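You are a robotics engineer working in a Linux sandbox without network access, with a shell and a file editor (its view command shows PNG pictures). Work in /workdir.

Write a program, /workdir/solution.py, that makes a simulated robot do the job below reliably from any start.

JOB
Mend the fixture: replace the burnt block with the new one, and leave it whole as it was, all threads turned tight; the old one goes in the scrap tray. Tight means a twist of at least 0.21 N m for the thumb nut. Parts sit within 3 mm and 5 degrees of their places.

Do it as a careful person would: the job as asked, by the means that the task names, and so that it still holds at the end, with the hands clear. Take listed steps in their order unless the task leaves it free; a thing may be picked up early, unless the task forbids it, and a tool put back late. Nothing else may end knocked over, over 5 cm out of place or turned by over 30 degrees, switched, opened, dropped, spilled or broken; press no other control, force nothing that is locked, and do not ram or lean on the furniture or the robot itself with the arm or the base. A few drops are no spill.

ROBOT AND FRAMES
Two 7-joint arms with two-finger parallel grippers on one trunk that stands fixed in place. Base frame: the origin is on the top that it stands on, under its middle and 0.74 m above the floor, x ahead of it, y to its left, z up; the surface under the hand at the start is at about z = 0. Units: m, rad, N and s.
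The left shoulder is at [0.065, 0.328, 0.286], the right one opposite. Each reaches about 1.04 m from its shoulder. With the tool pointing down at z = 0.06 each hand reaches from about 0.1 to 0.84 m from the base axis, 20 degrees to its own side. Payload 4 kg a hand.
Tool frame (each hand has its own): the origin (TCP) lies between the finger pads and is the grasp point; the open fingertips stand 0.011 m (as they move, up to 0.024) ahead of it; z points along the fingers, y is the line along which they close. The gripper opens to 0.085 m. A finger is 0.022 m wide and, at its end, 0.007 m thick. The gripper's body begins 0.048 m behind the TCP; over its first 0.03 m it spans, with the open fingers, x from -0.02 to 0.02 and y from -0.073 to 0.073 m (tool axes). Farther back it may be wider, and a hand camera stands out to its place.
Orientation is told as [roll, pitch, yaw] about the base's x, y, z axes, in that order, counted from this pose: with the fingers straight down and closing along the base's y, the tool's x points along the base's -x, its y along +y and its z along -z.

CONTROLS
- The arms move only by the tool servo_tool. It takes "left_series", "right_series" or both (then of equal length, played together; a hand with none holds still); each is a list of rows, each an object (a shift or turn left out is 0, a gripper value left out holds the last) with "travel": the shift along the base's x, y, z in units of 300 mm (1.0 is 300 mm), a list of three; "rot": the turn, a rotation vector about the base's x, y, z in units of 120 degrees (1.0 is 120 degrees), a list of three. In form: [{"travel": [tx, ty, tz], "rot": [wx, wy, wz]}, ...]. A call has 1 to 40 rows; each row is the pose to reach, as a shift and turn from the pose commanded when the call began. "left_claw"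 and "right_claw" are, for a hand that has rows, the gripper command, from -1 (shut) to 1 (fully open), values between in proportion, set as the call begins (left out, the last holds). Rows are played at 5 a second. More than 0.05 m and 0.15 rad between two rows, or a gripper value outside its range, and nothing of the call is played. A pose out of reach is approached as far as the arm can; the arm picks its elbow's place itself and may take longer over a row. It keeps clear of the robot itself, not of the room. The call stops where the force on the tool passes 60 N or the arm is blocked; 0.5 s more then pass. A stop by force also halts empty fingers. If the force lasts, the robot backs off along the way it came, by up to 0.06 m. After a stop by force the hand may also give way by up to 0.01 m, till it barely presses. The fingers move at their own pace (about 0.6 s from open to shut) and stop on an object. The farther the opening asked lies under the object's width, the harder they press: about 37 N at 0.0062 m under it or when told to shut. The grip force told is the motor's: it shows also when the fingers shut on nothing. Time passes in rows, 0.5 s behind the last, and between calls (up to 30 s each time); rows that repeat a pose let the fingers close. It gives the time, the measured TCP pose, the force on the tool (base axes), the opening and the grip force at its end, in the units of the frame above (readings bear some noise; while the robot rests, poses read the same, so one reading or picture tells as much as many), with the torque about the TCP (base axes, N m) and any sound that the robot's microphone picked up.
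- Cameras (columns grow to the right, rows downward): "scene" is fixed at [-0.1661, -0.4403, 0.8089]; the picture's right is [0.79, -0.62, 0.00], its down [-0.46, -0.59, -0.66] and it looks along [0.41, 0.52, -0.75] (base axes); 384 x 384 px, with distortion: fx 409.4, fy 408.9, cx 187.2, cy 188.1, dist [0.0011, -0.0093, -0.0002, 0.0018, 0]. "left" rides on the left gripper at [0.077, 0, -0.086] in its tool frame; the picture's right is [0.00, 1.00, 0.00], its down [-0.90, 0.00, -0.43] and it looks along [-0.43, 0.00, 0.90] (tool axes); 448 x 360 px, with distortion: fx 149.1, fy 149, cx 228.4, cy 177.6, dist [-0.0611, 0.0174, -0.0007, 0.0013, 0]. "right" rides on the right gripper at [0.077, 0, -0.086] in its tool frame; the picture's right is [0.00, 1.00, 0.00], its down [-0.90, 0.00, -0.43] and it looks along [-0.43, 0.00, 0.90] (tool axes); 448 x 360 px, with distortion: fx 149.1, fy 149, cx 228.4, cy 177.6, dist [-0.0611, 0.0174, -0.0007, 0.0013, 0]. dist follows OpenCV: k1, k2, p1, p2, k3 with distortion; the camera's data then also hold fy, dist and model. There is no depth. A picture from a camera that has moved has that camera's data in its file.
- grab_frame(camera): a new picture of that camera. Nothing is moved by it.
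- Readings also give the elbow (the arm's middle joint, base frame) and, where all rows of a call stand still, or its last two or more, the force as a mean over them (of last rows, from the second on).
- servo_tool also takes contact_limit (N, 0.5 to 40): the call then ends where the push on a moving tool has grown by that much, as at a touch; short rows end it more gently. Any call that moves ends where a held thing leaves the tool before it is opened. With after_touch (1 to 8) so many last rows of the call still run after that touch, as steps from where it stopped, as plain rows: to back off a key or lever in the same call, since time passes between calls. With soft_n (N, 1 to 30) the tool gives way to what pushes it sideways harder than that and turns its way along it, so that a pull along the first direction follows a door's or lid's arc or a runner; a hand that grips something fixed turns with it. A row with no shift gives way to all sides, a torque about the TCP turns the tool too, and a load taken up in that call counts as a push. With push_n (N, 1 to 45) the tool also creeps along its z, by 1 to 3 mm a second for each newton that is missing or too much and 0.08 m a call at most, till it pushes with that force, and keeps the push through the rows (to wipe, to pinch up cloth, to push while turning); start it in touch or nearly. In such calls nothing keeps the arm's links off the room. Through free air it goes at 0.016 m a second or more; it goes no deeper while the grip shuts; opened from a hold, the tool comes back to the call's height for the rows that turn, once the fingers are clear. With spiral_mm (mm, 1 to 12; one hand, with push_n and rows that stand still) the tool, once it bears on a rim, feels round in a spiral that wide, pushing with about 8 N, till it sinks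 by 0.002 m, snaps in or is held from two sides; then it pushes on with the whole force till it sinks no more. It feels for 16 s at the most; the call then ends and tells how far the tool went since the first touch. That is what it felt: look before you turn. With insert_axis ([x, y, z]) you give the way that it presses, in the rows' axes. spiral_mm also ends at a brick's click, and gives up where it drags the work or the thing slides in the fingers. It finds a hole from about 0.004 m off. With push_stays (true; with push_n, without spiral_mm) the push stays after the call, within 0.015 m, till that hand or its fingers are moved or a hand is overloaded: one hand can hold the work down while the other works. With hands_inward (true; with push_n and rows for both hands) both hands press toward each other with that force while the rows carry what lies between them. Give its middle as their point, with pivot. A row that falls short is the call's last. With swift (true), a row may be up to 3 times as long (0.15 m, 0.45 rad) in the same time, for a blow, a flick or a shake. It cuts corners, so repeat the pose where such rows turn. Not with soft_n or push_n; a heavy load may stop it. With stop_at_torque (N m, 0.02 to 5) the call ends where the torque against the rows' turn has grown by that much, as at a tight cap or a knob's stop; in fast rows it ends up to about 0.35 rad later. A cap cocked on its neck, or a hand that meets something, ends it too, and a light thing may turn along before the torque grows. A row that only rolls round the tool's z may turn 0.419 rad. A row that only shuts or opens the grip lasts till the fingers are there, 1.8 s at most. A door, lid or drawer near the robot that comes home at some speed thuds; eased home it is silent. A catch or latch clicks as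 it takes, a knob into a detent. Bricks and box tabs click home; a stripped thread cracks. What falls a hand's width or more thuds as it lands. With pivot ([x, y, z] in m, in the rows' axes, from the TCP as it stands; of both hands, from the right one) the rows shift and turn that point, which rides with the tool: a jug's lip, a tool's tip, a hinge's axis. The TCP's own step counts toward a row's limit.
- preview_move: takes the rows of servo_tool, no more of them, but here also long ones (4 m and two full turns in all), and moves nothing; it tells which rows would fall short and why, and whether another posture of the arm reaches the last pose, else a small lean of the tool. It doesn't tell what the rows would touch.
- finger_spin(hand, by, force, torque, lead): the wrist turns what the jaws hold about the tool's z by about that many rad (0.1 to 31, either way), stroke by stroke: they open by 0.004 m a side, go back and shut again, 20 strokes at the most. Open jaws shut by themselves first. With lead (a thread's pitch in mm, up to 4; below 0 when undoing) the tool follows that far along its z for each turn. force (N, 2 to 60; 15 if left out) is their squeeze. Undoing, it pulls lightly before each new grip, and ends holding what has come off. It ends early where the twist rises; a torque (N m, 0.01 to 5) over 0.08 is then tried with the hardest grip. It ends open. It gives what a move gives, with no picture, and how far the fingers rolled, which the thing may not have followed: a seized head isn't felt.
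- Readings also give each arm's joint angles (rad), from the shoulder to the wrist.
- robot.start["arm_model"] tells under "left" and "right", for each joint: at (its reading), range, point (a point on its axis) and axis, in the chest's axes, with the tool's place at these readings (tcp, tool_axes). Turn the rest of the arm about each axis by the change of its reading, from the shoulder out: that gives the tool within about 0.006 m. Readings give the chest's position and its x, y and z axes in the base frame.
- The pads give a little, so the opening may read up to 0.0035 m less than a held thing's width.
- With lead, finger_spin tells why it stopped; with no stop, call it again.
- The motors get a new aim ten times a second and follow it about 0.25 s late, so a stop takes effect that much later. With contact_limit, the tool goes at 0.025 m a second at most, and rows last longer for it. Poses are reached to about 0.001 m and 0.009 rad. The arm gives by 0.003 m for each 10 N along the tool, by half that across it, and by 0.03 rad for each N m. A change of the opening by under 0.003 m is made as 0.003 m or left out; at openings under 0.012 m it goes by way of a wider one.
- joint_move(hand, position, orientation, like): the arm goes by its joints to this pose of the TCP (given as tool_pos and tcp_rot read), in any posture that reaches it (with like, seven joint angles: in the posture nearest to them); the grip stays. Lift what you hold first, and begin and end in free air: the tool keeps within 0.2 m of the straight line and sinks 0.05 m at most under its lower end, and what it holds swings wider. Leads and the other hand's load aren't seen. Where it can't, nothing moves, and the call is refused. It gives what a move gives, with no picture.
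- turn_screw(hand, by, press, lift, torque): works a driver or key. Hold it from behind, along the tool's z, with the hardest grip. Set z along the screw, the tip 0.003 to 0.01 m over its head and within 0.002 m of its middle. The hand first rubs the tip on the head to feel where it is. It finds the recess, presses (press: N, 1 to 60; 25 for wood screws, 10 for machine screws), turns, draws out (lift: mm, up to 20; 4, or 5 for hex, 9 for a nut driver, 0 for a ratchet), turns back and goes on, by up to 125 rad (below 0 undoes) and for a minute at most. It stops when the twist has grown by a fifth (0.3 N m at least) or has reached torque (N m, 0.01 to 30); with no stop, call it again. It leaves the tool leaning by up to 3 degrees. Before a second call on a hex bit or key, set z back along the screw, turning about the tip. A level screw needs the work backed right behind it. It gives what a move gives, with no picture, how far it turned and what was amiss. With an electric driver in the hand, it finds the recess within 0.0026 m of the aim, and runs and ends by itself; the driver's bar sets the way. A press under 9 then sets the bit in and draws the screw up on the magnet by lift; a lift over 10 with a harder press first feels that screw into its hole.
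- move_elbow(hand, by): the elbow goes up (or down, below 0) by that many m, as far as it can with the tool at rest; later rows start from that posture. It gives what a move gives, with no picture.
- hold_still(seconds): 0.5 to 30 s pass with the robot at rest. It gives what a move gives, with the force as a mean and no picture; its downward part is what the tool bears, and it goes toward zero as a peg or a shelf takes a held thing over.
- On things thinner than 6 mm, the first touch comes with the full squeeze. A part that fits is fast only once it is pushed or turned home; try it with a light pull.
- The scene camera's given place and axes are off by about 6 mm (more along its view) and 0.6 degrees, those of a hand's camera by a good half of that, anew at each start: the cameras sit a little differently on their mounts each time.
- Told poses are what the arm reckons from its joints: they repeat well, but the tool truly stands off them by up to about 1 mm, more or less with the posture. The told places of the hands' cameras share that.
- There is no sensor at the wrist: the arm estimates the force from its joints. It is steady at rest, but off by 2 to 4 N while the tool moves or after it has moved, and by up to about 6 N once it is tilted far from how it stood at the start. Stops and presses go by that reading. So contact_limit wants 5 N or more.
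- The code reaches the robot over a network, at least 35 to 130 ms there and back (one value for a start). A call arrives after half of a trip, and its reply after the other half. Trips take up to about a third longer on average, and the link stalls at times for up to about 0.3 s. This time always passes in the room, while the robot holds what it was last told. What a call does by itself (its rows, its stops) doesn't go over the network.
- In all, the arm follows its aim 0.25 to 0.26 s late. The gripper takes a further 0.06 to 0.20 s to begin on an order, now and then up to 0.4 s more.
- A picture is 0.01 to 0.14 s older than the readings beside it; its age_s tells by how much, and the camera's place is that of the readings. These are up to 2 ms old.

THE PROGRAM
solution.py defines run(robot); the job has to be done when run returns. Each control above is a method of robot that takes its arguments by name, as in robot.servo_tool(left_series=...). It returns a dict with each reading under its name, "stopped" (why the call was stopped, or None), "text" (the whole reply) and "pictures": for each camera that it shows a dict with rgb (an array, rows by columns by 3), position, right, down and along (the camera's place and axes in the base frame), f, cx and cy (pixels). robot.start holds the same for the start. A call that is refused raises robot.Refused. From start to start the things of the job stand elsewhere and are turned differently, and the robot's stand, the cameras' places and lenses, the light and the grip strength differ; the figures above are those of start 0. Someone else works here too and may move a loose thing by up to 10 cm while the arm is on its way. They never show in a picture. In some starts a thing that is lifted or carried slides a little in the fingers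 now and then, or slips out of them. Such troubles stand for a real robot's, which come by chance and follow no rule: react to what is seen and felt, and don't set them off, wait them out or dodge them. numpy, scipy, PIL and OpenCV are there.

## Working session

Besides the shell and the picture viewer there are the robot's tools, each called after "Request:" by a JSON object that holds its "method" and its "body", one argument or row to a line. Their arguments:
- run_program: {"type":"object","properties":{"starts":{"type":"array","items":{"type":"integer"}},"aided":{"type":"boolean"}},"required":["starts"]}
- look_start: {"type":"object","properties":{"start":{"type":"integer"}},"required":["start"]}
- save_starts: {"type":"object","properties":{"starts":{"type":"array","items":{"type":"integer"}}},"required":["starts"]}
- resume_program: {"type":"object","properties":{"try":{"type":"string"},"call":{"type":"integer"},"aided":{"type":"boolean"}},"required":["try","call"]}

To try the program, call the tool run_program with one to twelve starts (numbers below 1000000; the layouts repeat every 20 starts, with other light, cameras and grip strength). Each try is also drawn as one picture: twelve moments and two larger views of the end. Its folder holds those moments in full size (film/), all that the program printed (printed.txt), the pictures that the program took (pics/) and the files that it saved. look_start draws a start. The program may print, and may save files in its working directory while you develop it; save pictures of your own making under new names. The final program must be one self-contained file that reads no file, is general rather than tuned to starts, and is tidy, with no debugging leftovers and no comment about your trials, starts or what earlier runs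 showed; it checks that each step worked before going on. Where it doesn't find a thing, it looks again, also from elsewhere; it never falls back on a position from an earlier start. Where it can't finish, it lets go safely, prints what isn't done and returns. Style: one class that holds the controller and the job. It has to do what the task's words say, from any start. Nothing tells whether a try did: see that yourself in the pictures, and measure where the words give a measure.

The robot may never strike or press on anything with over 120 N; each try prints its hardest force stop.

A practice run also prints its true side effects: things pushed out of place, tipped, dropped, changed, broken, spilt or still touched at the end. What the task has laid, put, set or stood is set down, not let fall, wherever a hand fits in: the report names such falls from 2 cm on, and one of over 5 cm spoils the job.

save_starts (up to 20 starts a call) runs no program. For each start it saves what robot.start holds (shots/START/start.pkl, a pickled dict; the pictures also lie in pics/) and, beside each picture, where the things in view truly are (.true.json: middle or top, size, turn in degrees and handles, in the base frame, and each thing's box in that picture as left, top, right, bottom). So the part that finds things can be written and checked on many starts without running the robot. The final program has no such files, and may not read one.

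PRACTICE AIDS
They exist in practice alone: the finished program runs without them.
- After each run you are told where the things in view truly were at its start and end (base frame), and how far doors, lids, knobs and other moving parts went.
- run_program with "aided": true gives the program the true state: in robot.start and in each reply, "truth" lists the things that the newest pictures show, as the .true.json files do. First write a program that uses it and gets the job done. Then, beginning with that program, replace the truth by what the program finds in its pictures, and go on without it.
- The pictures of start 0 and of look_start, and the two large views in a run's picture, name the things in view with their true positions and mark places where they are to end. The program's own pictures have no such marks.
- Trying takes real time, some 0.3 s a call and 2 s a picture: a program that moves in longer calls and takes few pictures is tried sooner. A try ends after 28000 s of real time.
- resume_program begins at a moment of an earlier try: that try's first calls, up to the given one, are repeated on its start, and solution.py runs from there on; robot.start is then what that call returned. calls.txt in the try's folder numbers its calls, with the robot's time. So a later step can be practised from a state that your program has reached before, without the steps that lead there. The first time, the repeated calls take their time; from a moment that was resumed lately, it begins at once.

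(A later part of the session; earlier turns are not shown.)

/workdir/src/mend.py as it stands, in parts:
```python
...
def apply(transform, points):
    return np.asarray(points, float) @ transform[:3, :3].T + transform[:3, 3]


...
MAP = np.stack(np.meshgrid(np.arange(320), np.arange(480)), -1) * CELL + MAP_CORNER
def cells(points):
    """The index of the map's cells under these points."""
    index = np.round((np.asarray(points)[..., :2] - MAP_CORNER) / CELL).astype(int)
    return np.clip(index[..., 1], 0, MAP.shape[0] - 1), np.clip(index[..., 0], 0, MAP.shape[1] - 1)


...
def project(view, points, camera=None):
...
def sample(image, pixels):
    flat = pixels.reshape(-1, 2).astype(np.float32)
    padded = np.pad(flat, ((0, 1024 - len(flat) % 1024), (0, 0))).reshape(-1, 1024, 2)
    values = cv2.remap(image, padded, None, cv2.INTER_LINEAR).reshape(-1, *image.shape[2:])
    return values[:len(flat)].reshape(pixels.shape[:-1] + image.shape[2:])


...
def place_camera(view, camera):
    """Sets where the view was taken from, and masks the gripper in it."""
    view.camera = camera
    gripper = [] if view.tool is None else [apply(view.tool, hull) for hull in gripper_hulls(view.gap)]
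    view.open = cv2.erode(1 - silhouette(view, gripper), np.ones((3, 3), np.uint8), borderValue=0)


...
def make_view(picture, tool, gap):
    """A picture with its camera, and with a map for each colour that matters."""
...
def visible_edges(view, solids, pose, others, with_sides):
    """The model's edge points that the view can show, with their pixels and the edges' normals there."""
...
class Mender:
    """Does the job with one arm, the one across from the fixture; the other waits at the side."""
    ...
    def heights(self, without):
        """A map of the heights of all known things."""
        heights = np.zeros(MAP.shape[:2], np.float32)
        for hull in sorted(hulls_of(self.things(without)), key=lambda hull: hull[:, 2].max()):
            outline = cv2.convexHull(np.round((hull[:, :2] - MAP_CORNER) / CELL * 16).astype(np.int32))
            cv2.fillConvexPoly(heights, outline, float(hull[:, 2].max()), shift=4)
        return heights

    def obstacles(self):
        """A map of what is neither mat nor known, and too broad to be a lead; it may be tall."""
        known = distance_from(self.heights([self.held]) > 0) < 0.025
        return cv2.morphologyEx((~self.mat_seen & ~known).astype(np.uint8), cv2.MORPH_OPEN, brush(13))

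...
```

```bash
cd /workdir; cut -c1-190 runs/017_start17/out.txt | tail -42; echo; grep -v "^ *[0-9.]* *\. " runs/017_start3/out.txt | cut -c1-170 | sed -n 12,50p
```

```text
  27.9    fit new block 0.52 at [291.7 -70.0 15.0] moved [8.2 13.7 -0.0] E [8.5 11.7 2.0] yaw 89.9 tilt 90/0
  27.9    fit new block 0.70 at [280.0 -84.0 24.0] moved [-0.9 15.5 -0.0] E [-0.9 20.7 11.0] yaw 31.4 tilt 90/0
  27.9    fit new block 0.64 at [293.2 -85.2 24.0] moved [3.1 7.7 0.0] E [-0.2 9.1 11.0] yaw 22.5 tilt 90/0
  27.9    fit new block 0.71 at [282.2 -68.3 24.0] moved [-1.3 15.4 -0.0] E [-0.9 13.1 11.0] yaw 24.0 tilt 90/0
  27.9    fit new block 0.61 at [263.3 -94.6 24.0] moved [-11.1 -4.3 -0.0] E [-7.2 -2.8 11.0] yaw 88.8 tilt 90/0
  27.9   > overview 
  29.1    . 3 to [226.3 -127.6 320.0] [-2.13 -0.02 -0.02] err [-1.6 1.2 -62.8] [8 -6 2] F [-0 0 -0] gap [85.3] q7 3.056 el 0.41 STOP None ['left hand out of reach, approached as far as the a
  30.0    . 19 to [300.0 80.0 320.0] [-4.55 0.00 0.00] err [-76.0 -205.1 -62.3] [2420 -31 -14] F [-0 0 -0] gap [85.3] q7 3.06 el 0.41 STOP None ['left hand out of reach, approached as far as
  30.0    LOOK 14
  30.0   > overview 
  30.9    . 3 to [224.0 -125.1 320.0] [-2.13 -0.03 -0.01] err [-0.9 0.9 -52.9] [-1 1 1] F [-1 0 0] gap [85.3] q7 3.065 el 0.42 STOP None ['left hand out of reach, approached as far as the ar
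  31.8    . 9 to [400.0 100.0 320.0] [-3.14 0.00 0.00] err [-176.7 -222.1 -53.4] [1005 -32 -21] F [-0 -0 -1] gap [85.3] q7 3.058 el 0.42 STOP None ['left hand out of reach, approached as far
  31.8    LOOK 15
  31.8  > take_off thumb nut
  31.8   > find thumb nut
  31.8    preview left hand would fall short: row 1, 2, 3, 4, 5, 6, 7, 8 (row 1: joint 6, 7 at its end (1 is at the shoulder); short by 0.021 m and 0.279 rad; another p
  31.8    preview left hand would fall short: row 1, 2, 3, 4, 5, 6, 7, 8 (row 1: joint 6, 7 at its end (1 is at the shoulder); short by 0.02 m and 0.14 rad; another pos
  31.8    preview left hand would fall short: row 5, 6, 7, 8 (row 5: joint 6, 7 at its end (1 is at the shoulder); short by 0.011 m and 0.017 rad; another posture of th
  31.8    preview left hand would fall short: row 1, 2, 3, 4, 5, 6, 7, 8 (row 1: joint 6, 7 at its end (1 is at the shoulder); short by 0.022 m and 0.401 rad; another p
  31.8    preview left hand would fall short: row 1, 2, 3, 4, 5, 6, 7, 8 (row 1: joint 6, 7 at its end (1 is at the shoulder); short by 0.022 m and 0.524 rad; another p
  31.8    preview left hand would fall short: row 1, 2, 3, 4, 5, 6, 7, 8 (row 1: joint 6, 7 at its end (1 is at the shoulder); short by 0.016 m and 0.017 rad; another p
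  31.8    preview left hand would fall short: row 1, 2, 3, 4, 5, 6, 7, 8 (row 1: joint 6, 7 at its end (1 is at the shoulder); short by 0.02 m and 0.279 rad; another po
  31.8    preview left hand would fall short: row 2, 3, 4, 5, 6, 7, 8 (row 2: joint 6, 7 at its end (1 is at the shoulder); short by 0.028 m and 0.017 rad; another post
  31.8    preview left hand would fall short: row 1, 2, 3, 4, 5, 6, 7, 8 (row 1: joint 6, 7 at its end (1 is at the shoulder); short by 0.026 m and 0.14 rad; another po
  31.8    preview left hand would fall short: row 1, 2, 3, 4, 5, 6, 7, 8 (row 1: joint 6, 7 at its end (1 is at the shoulder); short by 0.022 m and 0.279 rad; another p
  31.8    preview left hand would fall short: row 1, 2, 3, 4, 5, 6, 7, 8 (row 1: joint 6, 7 at its end (1 is at the shoulder); short by 0.02 m and 0.14 rad; another pos
  31.8    preview left hand would fall short: row 1, 2, 3, 4, 5, 6, 7, 8 (row 1: joint 6, 7 at its end (1 is at the shoulder); short by 0.027 m and 0.279 rad; another p
  31.8    preview left hand would fall short: row 1, 2, 3, 4, 5, 6, 7, 8 (row 1: joint 6, 7 at its end (1 is at the shoulder); short by 0.025 m and 0.14 rad; another po
  31.8    preview left hand would fall short: row 5, 6, 7, 8 (row 5: joint 6, 7 at its end (1 is at the shoulder); short by 0.009 m and 0.017 rad; another posture of th
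  31.8    preview left hand would fall short: row 1, 2, 3, 4, 5, 6, 7, 8 (row 1: joint 6, 7 at its end (1 is at the shoulder); short by 0.025 m and 0.401 rad; another p
  31.8    preview left hand would fall short: row 1, 2, 3, 4, 5, 6, 7, 8 (row 1: joint 6, 7 at its end (1 is at the shoulder); short by 0.025 m and 0.279 rad; another p
  31.8    preview left hand would fall short: row 1, 2, 3, 4, 5, 6, 7, 8 (row 1: joint 6, 7 at its end (1 is at the shoulder); short by 0.024 m and 0.14 rad; another po
  35.5    . 4 to [133.6 -168.5 266.6] [-2.22 0.00 0.00] err [-0.3 -0.2 -0.2] [1 -1 3] F [-1 1 0] gap [85.3] q7 3.063 el 0.45  
  37.0    . 4 to [133.6 -168.5 145.0] [-2.22 0.00 0.00] err [-0.5 -0.2 0.1] [1 -1 3] F [0 -0 -0] gap [85.3] q7 3.004 el 0.4  
  37.0    LOOK 16
  37.0    fit thumb nut 0.78 at [192.3 -169.4 76.0] moved [-1.4 -0.9 -0.0] E [-2.7 0.6 0.5] yaw 0.0 tilt 0/0
  37.0   > pick thumb nut
  37.0    > unscrew thumb nut
  38.4     . 34 to [193.6 -168.5 145.0] [-6.82 0.00 0.00] err [-58.4 0.5 -0.1] [4496 -2 8] F [0 1 -0] gap [41.5] q7 3.056 el 0.3 STOP None ['left hand out of reach, approached as far as the 
  38.4  > withdraw 
  39.4   . 5 to [135.2 -168.0 320.0] [-2.32 -0.00 0.01] err [-1.7 1.2 -130.2] [-1 0 -3] F [-1 0 -0] gap [41.5] q7 3.063 el 0.35 STOP None ['left hand out of reach, approached as far as the a
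  39.4  END real 50

  28.2  LOOK 10
  31.3  LOOK 11
  32.2  LOOK 12
  32.2  FIXTURE [206.8 134.2] 90.19 cam [1.6 1.6 -1.8] [0.28 -0.36 -0.20] E [1.8 4.2 0.0] yaw 0.2 tilt 0/0
  32.2  > survey_table 
  32.2   > overview 
  34.2    LOOK 13
  34.2   > detect scrap tray
  34.2    fit scrap tray 0.83 at [153.0 -59.3 0.0] moved [-2.8 0.7 0.0] E [-0.9 -2.2 0.0] yaw 0.4 tilt 0/0
  34.2   > detect new block
  34.2    fit new block 0.92 at [52.3 166.3 0.0] moved [-2.4 0.4 0.0] E [-3.7 1.3 -0.5] yaw 0.5 tilt 0/0
  34.2    fit new block 0.38 at [47.3 159.2 0.0] moved [-7.4 -6.8 0.0] E [-8.7 -5.8 -0.5] yaw -89.2 tilt 0/0
  34.2    fit new block 0.51 at [55.4 163.5 15.0] moved [5.8 3.7 -0.0] E [4.3 4.8 2.0] yaw 1.8 tilt 90/0
  34.2    fit new block 0.40 at [52.3 154.7 15.0] moved [-8.5 -6.1 -0.0] E [-9.7 -5.0 2.0] yaw 89.0 tilt 90/0
  34.2    fit new block 0.51 at [65.1 176.0 15.0] moved [5.3 3.9 -0.0] E [4.2 4.7 2.0] yaw 2.1 tilt 90/0
  34.2    fit new block 0.38 at [41.7 163.7 15.0] moved [-6.8 -7.4 0.0] E [-8.1 -6.3 2.0] yaw -89.1 tilt 90/0
  34.2    fit new block 0.47 at [58.2 162.1 24.0] moved [-2.6 1.3 -0.0] E [-3.8 2.4 11.0] yaw 78.3 tilt 90/0
  34.2    fit new block 0.54 at [65.4 174.8 24.0] moved [5.6 2.7 0.0] E [4.3 3.5 11.0] yaw -89.7 tilt 90/0
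  34.2    fit new block 0.45 at [46.4 172.5 24.0] moved [-2.2 1.4 -0.0] E [-3.5 2.2 11.0] yaw -83.5 tilt 90/0
  34.2    fit new block 0.52 at [55.3 162.8 24.0] moved [5.7 2.9 0.0] E [4.5 3.8 11.0] yaw 74.4 tilt 90/0
  34.2   > overview 
  38.6    LOOK 14
  38.6   > overview 
  41.6    LOOK 15
  41.6  > take_off thumb nut
  41.6   > find thumb nut
  41.6    preview right hand would fall short: row 4, 5, 6, 7, 8 (row 4: the arm would meet the other arm; short by 0.052 m and 0.087 rad; no clear posture reaches the 
  41.6    preview right hand would fall short: row 4, 5, 6, 7, 8 (row 4: the arm would meet the other arm; short by 0.055 m and 0.0 rad; no clear posture reaches the la
  41.6    preview right hand would fall short: row 4, 5, 6, 7, 8 (row 4: the arm would meet the other arm; short by 0.048 m and 0.175 rad; no clear posture reaches the 
  41.6    preview right hand would fall short: row 4, 5, 6, 7, 8 (row 4: the arm would meet the other arm; short by 0.044 m and 0.087 rad; no clear posture reaches the 
  41.6    preview right hand would fall short: row 4, 5, 6, 7, 8 (row 4: the arm would meet the other arm; short by 0.044 m and 0.244 rad; no clear posture reaches the 
  41.6    preview right hand would fall short: row 5, 6, 7, 8 (row 5: the arm would meet the other arm; short by 0.047 m and 0.087 rad; no clear posture reaches the las
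  41.6    preview right hand would fall short: row 6, 7, 8 (row 6: the arm would meet the other arm; short by 0.048 m and 0.087 rad; no clear posture reaches the last p
  41.6    preview right hand would fall short: row 6, 7, 8 (row 6: the arm would meet the other arm; short by 0.066 m and 0.122 rad; no clear posture reaches the last p
  41.6    preview right hand would fall short: row 3, 4, 5, 6, 7, 8 (row 3: the arm would meet the other arm; short by 0.012 m and 0.017 rad; no clear posture reaches t
  41.6    preview right hand would fall short: row 4, 5, 6, 7, 8 (row 4: the arm would meet the other arm; short by 0.013 m and 0.017 rad; no clear posture reaches the 
  41.6    preview right hand would fall short: row 6, 7, 8 (row 6: the arm would meet the other arm; short by 0.039 m and 0.0 rad; no clear posture reaches the last pos
  41.6    preview right hand would fall short: row 3, 4, 5, 6, 7, 8 (row 3: the arm would meet the other arm; short by 0.047 m and 0.0 rad; no clear posture reaches the
  41.6    preview right hand would fall short: row 5, 6, 7, 8 (row 5: the arm would meet the other arm; short by 0.005 m and 0.0 rad; no clear posture reaches the last 
```

```bash
cd /workdir; for s in 17 3; do sed -e 's/approached as far as the arm can//' runs/017_start$s/out.txt | head -18 | sed -e 's/ F \[[^]]*\]//; s/gap \[[^]]*\]//' | cut -c1-210; echo; done; python - <<'E'
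import pickle,numpy as np
np.set_printoptions(precision=2,suppress=True,linewidth=200)
for s in range(20):
    d=pickle.load(open(f'shots/{s}/start.pkl','rb'))
    print(s,*[f"{np.array(d[h+'_tool_pos'])} {np.array(d[h+'_joint angles'])} {np.array(d[h+'_elbow'])}" for h in ('left','right')])
m=d['arm_model']['left']
for k in m: print(k,np.array(m[k]).round(3).tolist())
E
```

```text
   1.0  . 2 to [454.0 -75.1 390.0] [0.00 0.00 0.00] err [-0.4 0.0 -0.2] [-0 -2 -2]  q7 2.286 el 0.61  
   2.0  . 2 to [391.2 -603.8 390.0] [-6.28 0.00 0.00] err [-0.2 0.0 0.0] [0 0 0]  q7 -2.388 el 0.69  
   5.6  . 24 to [250.0 240.0 390.0] [-3.14 0.00 0.00] err [95.8 -151.5 -1.9] [1514 -9 -4]  q7 3.06 el 0.55 STOP None ['left hand out of reach, : row 13 (row 13: joint 6, 7 at its end (1 is at the shoulder); sho
   5.6  LOOK 0
  11.2  . 24 to [250.0 -240.0 390.0] [-3.14 0.00 0.00] err [-0.2 0.3 -0.2] [2 -4 -2]  q7 -0.316 el 0.69  
  11.2  LOOK 1
  11.2  LOOK 2
  14.8  . 10 to [250.0 -620.0 420.0] [-4.15 0.00 0.00] err [-0.5 -0.5 0.2] [2 1 3]  q7 0.054 el 0.7  
  14.8  guess [192.5 -235.0] 90.0
  15.6  . 22 to [192.5 -235.0 320.0] [-4.49 0.00 0.00] err [151.6 321.8 67.2] [2844 -7 -3]  q7 3.068 el 0.55 STOP None ['left hand out of reach, : row 1 (row 1: joint 6, 7 at its end (1 is at the shoulder); sho
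  15.6  LOOK 3
  16.6  . 22 to [194.4 -231.0 200.0] [-4.48 0.00 0.00] err [147.5 315.6 185.5] [2830 -7 -2]  q7 3.06 el 0.54 STOP None ['left hand out of reach, : row 1 (row 1: joint 6, 7 at its end (1 is at the shoulder); sho
  16.6  LOOK 4
  18.7  . 10 to [194.4 -231.0 200.0] [-2.28 0.00 0.00] err [52.0 114.4 66.2] [225 -7 -7]  q7 3.065 el 0.43 STOP None ['left hand out of reach, : row 6 (row 6: joint 6, 7 at its end (1 is at the shoulder); short
  18.7  LOOK 5
  19.7  . 35 to [194.4 -231.0 200.0] [-6.68 0.00 0.00] err [50.9 114.8 66.2] [4627 -9 -6]  q7 3.06 el 0.43 STOP None ['left hand out of reach, : row 1 (row 1: joint 6, 7 at its end (1 is at the shoulder); short
  19.7  LOOK 6
  20.9  . 34 to [193.2 -289.0 135.0] [-6.61 0.00 0.00] err [51.0 173.1 130.0] [4541 -8 -5]  q7 3.063 el 0.42 STOP None ['left hand out of reach, : row 1 (row 1: joint 6, 7 at its end (1 is at the shoulder); sho

   1.4  . 4 to [425.5 582.2 390.0] [-6.28 0.00 0.00] err [-0.5 -0.6 0.0] [0 0 -2]  q7 -2.416 el 0.69  
   2.7  . 4 to [375.9 12.0 390.0] [-0.00 0.00 0.00] err [-0.5 -0.4 0.6] [0 0 0]  q7 2.313 el 0.68  
   8.1  . 24 to [250.0 -240.0 390.0] [-3.14 0.00 0.00] err [-0.2 0.3 0.1] [2 0 -2]  q7 -0.515 el 0.69  
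   8.1  LOOK 0
  11.7  . 24 to [250.0 240.0 390.0] [-3.14 0.00 0.00] err [94.5 185.0 -0.4] [-1702 7 -3]  q7 -3.063 el 0.56 STOP None ['left hand out of reach, : row 11 (row 11: joint 6, 7 at its end (1 is at the shoulder); sh
  11.7  LOOK 1
  11.7  LOOK 2
  13.3  . 21 to [250.0 620.0 420.0] [-2.14 0.00 0.00] err [92.4 -191.8 -32.1] [-2694 4 -4]  q7 -3.065 el 0.56 STOP None ['left hand out of reach, : row 1 (row 1: joint 6, 7 at its end (1 is at the shoulder); sh
  13.3  guess [207.5 132.5] 90.0
  15.7  . 11 to [207.5 132.5 320.0] [-1.87 0.00 0.00] err [8.4 -71.5 13.5] [-246 2 -1]  q7 -0.211 el 0.69 STOP None ['right hand out of reach, : row 9 (row 9: the arm would meet the other arm; short by 0.036 m 
  15.7  LOOK 3
  16.6  . 5 to [206.5 133.6 200.0] [-1.87 0.00 0.00] err [9.1 -72.3 132.6] [-247 0 0]  q7 -0.211 el 0.69 STOP None ['right hand out of reach, : row 1 (row 1: the arm would meet the other arm; short by 0.037 m a
  16.6  LOOK 4
  17.5  . 19 to [206.5 133.6 200.0] [0.33 0.00 0.00] err [9.1 -72.4 132.7] [-2447 0 0]  q7 -0.211 el 0.69 STOP None ['right hand out of reach, : row 1 (row 1: the arm would meet the other arm; short by 0.008 m 
  17.5  LOOK 5
  18.3  . 15 to [206.5 133.6 200.0] [-4.07 0.00 0.00] err [9.2 -72.4 132.6] [1953 0 0]  q7 -0.211 el 0.69 STOP None ['right hand out of reach, : row 1 (row 1: the arm would meet the other arm; short by 0.011 m 
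  18.3  LOOK 6
  22.3  . 15 to [206.5 75.8 135.0] [-4.01 0.00 0.00] err [0.4 -0.1 0.2] [-1 -3 4]  q7 -1.976 el 0.65  

0 [0.36 0.28 0.34] [ 2.05 -0.61  1.19  1.8   0.56  1.59  2.22] [0.18 0.53 0.63] [ 0.44 -0.13  0.28] [ 0.05  0.39 -0.64  1.52  0.24  1.3   2.43] [ 0.22 -0.33  0.68]
1 [0.36 0.55 0.37] [-0.33  0.13  0.37  1.52 -0.05  1.49 -2.44] [0.11 0.35 0.7 ] [0.37 0.06 0.33] [ 0.9   0.45  0.01  1.2  -0.01  1.48  2.25] [ 0.18 -0.19  0.66]
2 [0.4  0.53 0.37] [-0.13  0.19  0.52  1.45 -0.1   1.52 -2.5 ] [0.14 0.35 0.7 ] [ 0.38 -0.    0.37] [ 0.79  0.34 -0.    1.23  0.    1.57  2.34] [ 0.16 -0.23  0.68]
3 [0.43 0.58 0.27] [-0.32  0.36  0.41  1.54 -0.15  1.27 -2.39] [0.2  0.38 0.68] [0.38 0.01 0.29] [ 0.82  0.39 -0.    1.41  0.    1.34  2.32] [ 0.17 -0.22  0.68]
4 [0.41 0.21 0.34] [-0.22  0.19 -0.66  1.59  0.12  1.4   2.69] [0.13 0.35 0.7 ] [ 0.36 -0.1   0.38] [ 0.36  0.17 -0.35  1.45  0.06  1.54  2.44] [ 0.13 -0.31  0.7 ]
5 [0.48 0.47 0.27] [ 0.33  0.47  1.01  1.55 -0.41  1.34 -2.42] [0.25 0.27 0.66] [0.38 0.03 0.34] [ 0.85  0.4   0.01  1.25 -0.01  1.49  2.3 ] [ 0.17 -0.21  0.67]
6 [0.43 0.41 0.33] [ 0.81  0.4   1.46  1.62 -0.4   1.49 -2.46] [0.18 0.21 0.67] [ 0.46 -0.04  0.36] [ 0.52  0.44 -0.17  1.12  0.07  1.59  2.46] [ 0.22 -0.25  0.67]
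7 [0.41 0.35 0.33] [ 1.96 -0.57  1.41  1.68  0.56  1.56  2.56] [0.16 0.53 0.64] [0.38 0.01 0.34] [0.82 0.37 0.   1.28 0.   1.49 2.32] [ 0.17 -0.22  0.68]
8 [0.4  0.23 0.28] [-0.17  0.18 -0.55  1.77  0.1   1.21  2.73] [0.13 0.35 0.7 ] [ 0.37 -0.07  0.36] [ 0.47  0.23 -0.29  1.45  0.07  1.48  2.38] [ 0.15 -0.29  0.7 ]
9 [0.42 0.47 0.34] [ 0.47  0.27  1.13  1.59 -0.25  1.44 -2.46] [0.17 0.28 0.69] [0.38 0.   0.33] [ 0.81  0.36  0.    1.36 -0.    1.43  2.33] [ 0.16 -0.23  0.68]
10 [0.37 0.5  0.34] [-0.07  0.11  0.5   1.63 -0.05  1.42 -2.57] [0.11 0.34 0.7 ] [0.45 0.09 0.31] [ 0.82  0.67 -0.    0.91  0.    1.57  2.32] [ 0.24 -0.14  0.62]
11 [0.41 0.5  0.32] [-0.11  0.2   0.42  1.62 -0.08  1.34 -2.6 ] [0.14 0.34 0.7 ] [ 0.38 -0.01  0.3 ] [ 0.77  0.35 -0.03  1.44  0.01  1.35  2.34] [ 0.17 -0.23  0.68]
12 [0.42 0.46 0.31] [ 0.4   0.26  0.97  1.64 -0.21  1.36 -2.54] [0.17 0.29 0.69] [ 0.38 -0.01  0.32] [0.79 0.34 0.   1.39 0.   1.41 2.35] [ 0.16 -0.23  0.68]
13 [0.43 0.62 0.29] [-0.47  0.4   0.29  1.41 -0.11  1.35 -2.38] [0.2  0.41 0.67] [0.37 0.05 0.32] [ 0.89  0.44  0.02  1.24 -0.01  1.46  2.27] [ 0.18 -0.19  0.67]
14 [0.43 0.33 0.38] [ 1.04  0.3   1.41  1.5  -0.3   1.59 -2.78] [0.14 0.22 0.69] [ 0.45 -0.08  0.37] [ 0.36  0.39 -0.34  1.18  0.13  1.59  2.47] [ 0.21 -0.28  0.68]
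15 [0.45 0.31 0.38] [-0.81  0.48 -1.41  1.41  0.48  1.64  2.6 ] [0.18 0.47 0.66] [ 0.45 -0.09  0.31] [ 0.29  0.39 -0.38  1.39  0.14  1.4   2.47] [ 0.21 -0.29  0.68]
16 [0.42 0.2  0.37] [-0.47  0.34 -1.16  1.46  0.31  1.54  2.46] [0.18 0.4  0.69] [ 0.45 -0.11  0.29] [ 0.13  0.41 -0.58  1.46  0.22  1.34  2.42] [ 0.22 -0.32  0.67]
17 [ 0.45 -0.08  0.36] [ 0.72  0.66 -0.2   0.78  0.12  1.71  2.28] [0.26 0.17 0.62] [ 0.39 -0.6   0.35] [-0.53  0.28  0.23  1.41 -0.06  1.46 -2.39] [ 0.16 -0.39  0.69]
18 [0.38 0.5  0.37] [ 0.01  0.12  0.57  1.54 -0.06  1.5  -2.58] [0.11 0.34 0.7 ] [0.38 0.01 0.35] [ 0.83  0.37  0.02  1.25 -0.01  1.52  2.33] [ 0.17 -0.22  0.68]
19 [0.41 0.47 0.36] [ 0.47  0.24  1.11  1.54 -0.21  1.5  -2.5 ] [0.16 0.29 0.69] [0.38 0.01 0.34] [ 0.85  0.37  0.04  1.28 -0.01  1.5   2.33] [ 0.17 -0.22  0.68]
at [0.472, 0.235, 1.106, 1.539, -0.21, 1.497, -2.503]
range [[-3.054, 3.054], [-2.199, 2.199], [-3.054, 3.054], [0.035, 2.531], [-3.054, 3.054], [-2.042, 2.042], [-3.054, 3.054]]
point [[0.06, 0.33, -0.128], [0.062, 0.335, 0.0], [0.109, 0.318, 0.205], [0.156, 0.291, 0.408], [0.327, 0.41, 0.391], [0.412, 0.472, 0.384], [0.412, 0.472, 0.216]]
axis [[0.0, 0.0, -1.0], [0.454, 0.891, 0.0], [0.207, -0.106, 0.972], [-0.57, 0.794, 0.208], [0.801, 0.594, -0.073], [-0.596, 0.803, 0.0], [0.001, 0.001, -1.0]]Traceback (most recent call last):
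  File "<stdin>", line 7, in <module>
numpy._core._exceptions._UFuncOutputCastingError: Cannot cast ufunc 'multiply' output from dtype('float64') to dtype('bool') with casting rule 'same_kind'
```

```bash
cd /workdir; cat > dev/ev.sh <<'E'
#!/bin/bash
# events without the moves
grep -v "^ *[0-9.]* *\. " /workdir/runs/$1/out.txt | grep -v "LOOK\|> find\|> set_down\|> spot_is" | sed 's/  */ /g' | cut -c1-${2:-130}
E
chmod +x dev/ev.sh; dev/ev.sh 017_start0 | grep -v "tilt 90/0" | head -75; grep STOP runs/017_start0/out.txt | cut -c1-200 | head; tail -1 runs/017_start0/out.txt
```

```text
 12.6 guess [207.5 127.5] 90.0
 36.9 FIXTURE [203.9 129.5] 89.97 cam [2.2 -0.8 -1.7] [-0.07 0.34 -0.07] E [-1.1 -0.5 0.0] yaw -0.0 tilt 0/0
 36.9 > survey_table 
 36.9 > overview 
 42.9 > detect scrap tray
 42.9 fit scrap tray 0.83 at [145.5 -201.3 -0.0] moved [0.3 0.5 -0.0] E [0.5 -1.3 -0.0] yaw 1.3 tilt 0/0
 42.9 > detect new block
 42.9 fit new block 0.83 at [191.0 -18.1 0.0] moved [-2.4 0.5 0.0] E [-1.0 -1.1 -0.5] yaw 0.5 tilt 0/0
 42.9 fit new block 0.46 at [194.4 -6.1 -0.0] moved [1.1 12.5 -0.0] E [2.4 10.9 -0.5] yaw 89.8 tilt 0/0
 42.9 > overview 
 45.1 > overview 
 48.2 > take_off thumb nut
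 52.4 fit thumb nut 0.89 at [203.9 190.2 76.0] moved [-0.0 0.6 -0.0] E [-1.1 0.2 0.5] yaw -0.0 tilt 0/0
 52.4 > pick thumb nut
 52.4 > unscrew thumb nut
 157.5 > comes_loose 
 160.5 > lay_aside thumb nut
 171.3 fit thumb nut 0.91 at [99.4 129.0 -1.0] moved [-0.7 -1.5 0.0] E [-0.6 -1.0 -1.5] yaw 0.0 tilt 0/0
 171.3 > take_off thumb nut
 172.9 fit thumb nut 0.95 at [204.0 69.9 76.0] moved [0.2 0.3 -0.0] E [-1.0 -0.1 0.5] yaw -0.0 tilt 0/0
 172.9 > pick thumb nut
 172.9 > unscrew thumb nut
 274.3 > comes_loose 
 277.3 > lay_aside thumb nut
 290.0 fit thumb nut 0.90 at [268.6 -21.0 -0.5] moved [-1.6 -1.4 0.0] E [-1.5 -1.0 -1.0] yaw 0.0 tilt 0/0
 290.0 > take_off bridge bar
 292.0 fit bridge bar 0.92 at [203.6 130.4 54.0] moved [-0.3 0.8 0.0] E [-1.4 0.4 0.0] yaw -0.0 tilt 0/0
 292.0 > pick bridge bar
 300.9 > lay_aside bridge bar
 300.9 preview right hand would fall short: row 6, 7, 8 (row 6: the arm would meet the other arm; short by 0.017 m and 0.087 rad; 
 310.9 fit bridge bar 0.89 at [38.7 149.8 0.1] moved [-1.3 -0.7 0.0] E [-1.3 -0.2 0.2] yaw -0.0 tilt 0/0
 310.9 > take_off sleeve
 312.8 fit sleeve 0.93 at [202.9 190.1 36.0] moved [-1.0 0.6 0.0] E [-1.1 0.1 0.0] yaw 0.0 tilt 0/0
 312.8 > pick sleeve
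 323.5 > lay_aside sleeve
 323.5 preview right hand would fall short: row 5, 6, 7, 8 (row 5: the arm would meet the other arm; short by 0.015 m and 0.0 rad;
 334.8 fit sleeve 0.88 at [298.4 169.8 -1.7] moved [-1.5 -0.1 0.0] E [-1.7 -0.2 -1.7] yaw -0.0 tilt 0/0
 334.8 > take_off sleeve
 336.6 fit sleeve 0.95 at [203.2 70.5 36.0] moved [-0.7 1.0 0.0] E [-0.8 0.5 0.0] yaw -0.0 tilt 0/0
 336.6 > pick sleeve
 347.4 > lay_aside sleeve
 347.4 preview right hand would fall short: row 6, 7, 8 (row 6: the arm would meet the other arm; short by 0.018 m and 0.0 rad; an
 357.1 fit sleeve 0.92 at [228.3 -70.6 0.0] moved [-1.7 -0.7 0.0] E [-1.6 -0.6 0.0] yaw 0.0 tilt 0/0
 357.1 > take_off nest plate
 359.2 fit nest plate 0.73 at [204.1 129.9 27.9] moved [0.2 0.4 -0.1] E [-0.9 -0.1 -0.1] yaw -0.1 tilt 0/0
 359.2 > pick nest plate
 371.1 > lay_aside nest plate
 381.8 fit nest plate 0.84 at [299.8 -170.1 0.2] moved [-1.2 -0.8 -0.0] E [-1.2 -1.1 0.2] yaw 0.1 tilt 0/0
 381.8 > scrap 
 384.4 fit burnt block 0.00 at [203.6 130.2 12.0] moved [-0.3 0.7 -0.0] E [-1.4 0.2 -0.5] yaw -0.1 tilt 0/0
 384.4 fit burnt block 0.00 at [203.6 130.2 12.0] moved [-0.3 0.7 -0.0] E [-1.4 0.2 -0.5] yaw -0.1 tilt 0/0
 384.4 fit burnt block 0.00 at [204.1 131.2 17.0] moved [0.2 1.7 -0.0] E [-0.9 1.2 4.5] yaw -0.1 tilt 0/0
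 384.4 > detect burnt block
 384.4 < detect FALSE
 384.4 > overview 
 393.2 fit burnt block 0.00 at [203.8 128.7 12.0] moved [-0.1 -0.8 0.0] E [-1.2 -1.3 -0.5] yaw -0.4 tilt 0/0
 393.2 fit burnt block 0.00 at [203.8 128.7 12.0] moved [-0.1 -0.8 0.0] E [-1.2 -1.3 -0.5] yaw -0.4 tilt 0/0
 393.2 fit burnt block 0.00 at [202.1 128.5 17.0] moved [-1.8 -1.0 -0.0] E [-2.9 -1.5 4.5] yaw 0.0 tilt 0/0
 393.2 > detect burnt block
 393.2 < detect FALSE
 393.2 > overview 
 403.7 fit burnt block 0.00 at [204.6 128.4 12.0] moved [0.7 -1.1 0.0] E [-0.4 -1.6 -0.5] yaw -0.5 tilt 0/0
 403.7 fit burnt block 0.00 at [204.6 128.4 12.0] moved [0.7 -1.1 0.0] E [-0.4 -1.6 -0.5] yaw -0.5 tilt 0/0
 403.7 fit burnt block 0.00 at [206.1 127.5 17.0] moved [2.2 -2.0 -0.0] E [1.1 -2.5 4.5] yaw -1.6 tilt 0/0
 403.7 > detect burnt block
 403.7 < detect FALSE
 403.7 > overview 
 411.9 fit burnt block 0.00 at [204.5 131.0 12.0] moved [0.6 1.5 0.0] E [-0.5 1.0 -0.5] yaw 0.4 tilt 0/0
 411.9 fit burnt block 0.00 at [204.5 131.0 12.0] moved [0.6 1.5 0.0] E [-0.5 1.0 -0.5] yaw 0.4 tilt 0/0
 411.9 fit burnt block 0.00 at [206.0 131.6 17.0] moved [2.1 2.1 -0.0] E [1.0 1.6 4.5] yaw 1.2 tilt 0/0
 411.9 > detect burnt block
 411.9 < detect FALSE
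 411.9 > overview 
 422.6 fit burnt block 0.00 at [204.2 131.3 12.0] moved [0.3 1.7 0.0] E [-0.8 1.3 -0.5] yaw 0.9 tilt 0/0
 422.6 fit burnt block 0.00 at [204.2 131.3 12.0] moved [0.3 1.7 0.0] E [-0.8 1.3 -0.5] yaw 0.9 tilt 0/0
  11.0  . 24 to [250.0 240.0 390.0] [-3.14 0.00 0.00] err [58.5 20.2 -1.8] [1649 -5 -2] F [-1 1 -0] gap [85.1] q7 3.061 el 0.55 STOP None ['left hand out of reach, approached as far as the arm can: ro
  12.6  . 10 to [250.0 620.0 420.0] [-2.14 0.00 0.00] err [56.7 -357.5 -32.3] [643 -5 -2] F [-0 0 -0] gap [85.1] q7 3.06 el 0.55 STOP None ['left hand out of reach, approached as far as the arm can: r
 286.0     . 11 to [269.6 -21.1 22.9] [-1.91 0.00 0.00] err [0.1 0.3 2.5] [1 0 -2] F [-1 -2 -1] gap [27.6] q7 -0.396 el 0.61 STOP stopped in row 11 (right hand): the force on the tool changed by as mu
 307.1     . 11 to [40.0 149.0 29.5] [-1.57 0.00 -0.00] err [0.0 0.3 3.0] [0 4 -2] F [0 -1 0] gap [26.0] q7 -0.607 el 0.56 STOP stopped in row 11 (right hand): the force on the tool changed by as much
 331.0     . 4 to [300.0 169.9 20.9] [-1.89 -0.00 0.00] err [-0.3 -0.3 7.3] [2 -1 -2] F [0 -2 1] gap [18.4] q7 -0.218 el 0.54 STOP stopped in row 3 (right hand): the force on the tool changed by as mu
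 353.3     . 11 to [230.0 -70.2 27.1] [-1.78 0.00 0.00] err [0.1 0.1 3.0] [-4 -1 5] F [-1 -1 2] gap [19.6] q7 -0.216 el 0.64 STOP stopped in row 11 (right hand): the force on the tool changed by as mu
 377.8     . 11 to [300.3 -170.3 18.0] [-0.79 -0.00 -0.00] err [0.7 0.5 3.4] [-1 1 -1] F [2 -2 -0] gap [55.9] q7 0.785 el 0.62 STOP stopped in row 11 (right hand): the force on the tool changed by as 
 429.9  END real 477
```

```bash
cd /workdir; cat > dev/mv.sh <<'E'
#!/bin/bash
# moves between two times
awk -v a=$2 -v b=$3 '$1>=a && $1<=b' /workdir/runs/$1/out.txt | sed 's/  */ /g; s/ el [0-9.]*//; s/stopped in row \([0-9]*\) ([a-z]* hand): /r\1 /; s/ -*0.00 -*0.00\]/]/' | cut -c1-${4:-150}
E
chmod +x dev/mv.sh; dev/mv.sh 017_start0 155 171; dev/mv.sh 017_start0 312 335
cat > dev/off.py <<'E'
import sys,pickle,glob,time,json; sys.path.insert(0,'/workdir/src')
import mend
from mend import *
np.set_printoptions(precision=2,suppress=True,linewidth=200)
class Run:
    def __init__(s,name):
        s.name=name; s.L=pickle.load(open(f'/workdir/runs/{name}/looks.pkl','rb'))
        s.files=sorted(glob.glob(f'/workdir/runs/{name}/pics/*.png')); s.files=s.files[len(s.files)-len(s.L):]
        s.start=int(name.split('start')[1])
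    def state(s,i):
        l=s.L[i]; m=Mender(Record(start=pickle.load(open(f'/workdir/shots/{s.start%20}/start.pkl','rb'))))
        pic=dict(l['pic'],rgb=cv2.imread(s.files[i])[...,::-1].copy())
        v=make_view(pic,l['tool'],l['gap'])
        if l['tool'] is not None:
            m.hand=l['cam']; m.aim=l['aim']; place_camera(v,v.told@l['error']); m.brackets[m.hand]=np.linalg.inv(l['tool'])@v.told
        m.fixture=l['fixture']; m.camera_error=l['error']; m.mat_seen=np.unpackbits(l['mat']).reshape(MAP.shape[:2])>0
        m.parts=[*m.stack,m.new,m.tray]
        for p,(pose,grip,width,held) in zip(m.parts,l['parts']):
            p.pose,p.grip,p.width=pose,grip,width
            if held: m.held=p
        return m,v,l
def sheet(ims,cols,out='/tmp/m.png'):
    ims=[np.dstack([i]*3) if i.ndim==2 else i for i in ims]; ims=[np.clip(i,0,255).astype(np.uint8) for i in ims]
    ims=ims+[np.zeros_like(ims[0])]*(-len(ims)%cols)
    cv2.imwrite(out,np.vstack([np.hstack(ims[i:i+cols]) for i in range(0,len(ims),cols)])[...,::-1])
def maps(m):
    im=np.zeros(MAP.shape[:2]+(3,)); im[m.mat_seen]=(0,110,60); im[m.obstacles()>0]=(150,150,150); H=m.heights([m.held]); im[H>0]=np.c_[H[H>0]*2000+70,H[H>0]*0+70,H[H>0]*0+200]
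    for t in m.taken_spots: im[cells(t)]=(255,0,0)
    im[cells((0,0))]=255
    return np.ascontiguousarray(im.transpose(1,0,2)[::-1,::-1])
def overlay(v,items,centre=None,half=60,sc=3):
    pts=[visible_edges(v,s,T,(),True)[1] for s,T in items]
    if centre is None: centre=np.concatenate(pts).mean(0)
    M=np.array([[sc,0,(half-centre[0])*sc],[0,sc,(half-centre[1])*sc]],float)
    out=cv2.warpAffine(np.clip(v.image,0,255).astype(np.uint8),M,(int(2*half*sc),)*2,flags=cv2.INTER_CUBIC)
    for u in pts:
        for q in u@M[:,:2].T+M[:,2]: out[np.clip(int(round(q[1])),0,out.shape[0]-1),np.clip(int(round(q[0])),0,out.shape[1]-1)]=(255,0,255)
    return out
E
cat > /tmp/t.py <<'E'
import sys; sys.path.insert(0,'/workdir/dev')
from off import *
R=Run('017_start0'); print(len(R.L),R.files[:2])
i=[k for k,l in enumerate(R.L) if l['time']>384][0]
m,v,l=R.state(i); u=project(v,apply(m.burnt.pose,[[0.018,0,0.016],[-0.018,0.01,0.016],[0,0,0.025]])); c=sample(v.image,u); print(c,np.log(c+8)-np.log(c[:,1:2]+8))
mp=maps(m); mp=cv2.copyMakeBorder(mp[:, 16:-16],0,40,0,0,0)
sheet([v.image,v.colours['brass']*255,v.colours['grey']*255,v.colours['pale']*255,v.colours['mat']*255,mp],3)
E
python /tmp/t.py
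```

```text
 157.5 . 13 to [203.9 189.5 109.9] [0.52] err [1.4 0.5 -0.2] [2 1 -3] F [3 -2 0] gap [27.6] q7 1.686 
 157.5 > comes_loose 
 158.5 . 2 to [203.9 189.5 113.9] [0.52] err [-0.0 0.4 -0.6] [1 1 -2] F [1 -2 0] gap [27.6] q7 1.688 
 160.5 . 5 to [203.9 189.5 145.0] [0.52] err [0.2 0.2 -0.2] [1 1 -2] F [-1 -2 -1] gap [27.6] q7 1.716 
 160.5 > lay_aside thumb nut
 163.8 . 13 to [100.7 128.8 145.0] [-1.05] err [-0.2 -0.1 0.1] [3 -1 -3] F [-1 0 0] gap [27.6] q7 0.086 
 163.8 > spot_is_free thumb nut
 163.8 LOOK 17
 163.8 > set_down thumb nut
 165.3 . 4 to [100.7 128.8 51.2] [-1.05] err [-0.2 -0.3 -0.7] [3 -1 -3] F [1 -2 -1] gap [27.6] q7 -0.035 
 168.1 . 11 to [100.7 128.8 23.2] [-1.05] err [0.1 0.4 2.0] [4 -1 -3] F [1 -3 5] gap [27.6] q7 -0.063 
 169.4 . 1 to [100.7 128.8 24.7] [-1.05] err [-0.0 0.3 -0.4] [4 -1 -3] F [1 -2 1] gap [43.9] q7 -0.065 
 312.8 . 5 to [203.9 189.5 145.0] [-1.89] err [0.6 -0.1 -0.6] [-2 4 2] F [0 -2 -0] gap [40.0] q7 -0.41 
 312.8 LOOK 25
 312.8 fit sleeve 0.93 at [202.9 190.1 36.0] moved [-1.0 0.6 0.0] E [-1.1 0.1 0.0] yaw 0.0 tilt 0/0
 312.8 > pick sleeve
 313.9 . 2 to [203.9 189.5 145.0] [-1.88] err [0.2 -0.0 0.5] [-4 6 1] F [1 -2 1] gap [34.0] q7 -0.41 
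 317.9 . 15 to [203.9 189.5 65.8] [-1.88] err [0.3 0.1 0.2] [-4 4 2] F [2 -2 1] gap [34.0] q7 -0.459 
 319.6 . 1 to [203.9 189.5 65.8] [-1.88] err [0.6 -0.0 0.1] [-3 -3 5] F [2 -2 1] gap [18.4] q7 -0.452 
 323.5 . 9 to [203.9 189.5 145.0] [-1.88] err [-0.0 0.3 0.6] [-3 -3 5] F [-1 -1 -0] gap [18.4] q7 -0.408 
 323.5 > lay_aside sleeve
 323.5 preview right hand would fall short: row 5, 6, 7, 8 (row 5: the arm would meet the other arm; short by 0.015 m and 0.0 rad; another posture of 
 325.5 . 4 to [300.0 169.9 145.0] [-1.89] err [0.0 -0.5 0.0] [1 1 -3] F [-0 -2 -1] gap [18.4] q7 -0.162 
 325.5 > spot_is_free sleeve
 325.5 LOOK 26
 325.5 > set_down sleeve
 327.0 . 4 to [300.0 169.9 54.9] [-1.89] err [-0.3 0.6 -0.2] [2 1 -3] F [1 -0 -1] gap [18.4] q7 -0.208 
 329.8 . 11 to [300.0 169.9 26.9] [-1.89] err [-0.2 -0.0 1.3] [2 1 -3] F [1 -2 3] gap [18.4] q7 -0.22 
 331.0 . 4 to [300.0 169.9 20.9] [-1.89] err [-0.3 -0.3 7.3] [2 -1 -2] F [0 -2 1] gap [18.4] q7 -0.218 STOP r3 the force on the tool changed by as muc
 332.0 . 2 to [299.7 169.6 25.8] [-1.89] err [0.1 0.2 2.4] [-0 2 -1] F [0 -3 5] gap [18.4] q7 -0.218 
 333.2 . 1 to [299.7 169.6 27.7] [-1.89] err [0.0 0.2 0.0] [-0 2 -1] F [-1 -2 0] gap [33.6] q7 -0.22 
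 334.8 . 5 to [299.7 169.6 145.0] [-1.89] err [0.1 0.3 0.2] [-0 2 -1] F [-0 -2 0] gap [33.6] q7 -0.152 
 334.8 > find sleeve
 334.8 LOOK 27
 334.8 fit sleeve 0.88 at [298.4 169.8 -1.7] moved [-1.5 -0.1 0.0] E [-1.7 -0.2 -1.7] yaw -0.0 tilt 0/0
 334.8 > take_off sleeve
 334.8 > find sleeve
44 ['/workdir/runs/017_start0/pics/005_right.png', '/workdir/runs/017_start0/pics/007_left.png']
[[80.55 73.24 61.67]
 [91.85 85.9  75.99]
 [76.38 70.27 57.42]] [[ 0.09  0.   -0.15]
 [ 0.06  0.   -0.11]
 [ 0.08  0.   -0.18]]
```

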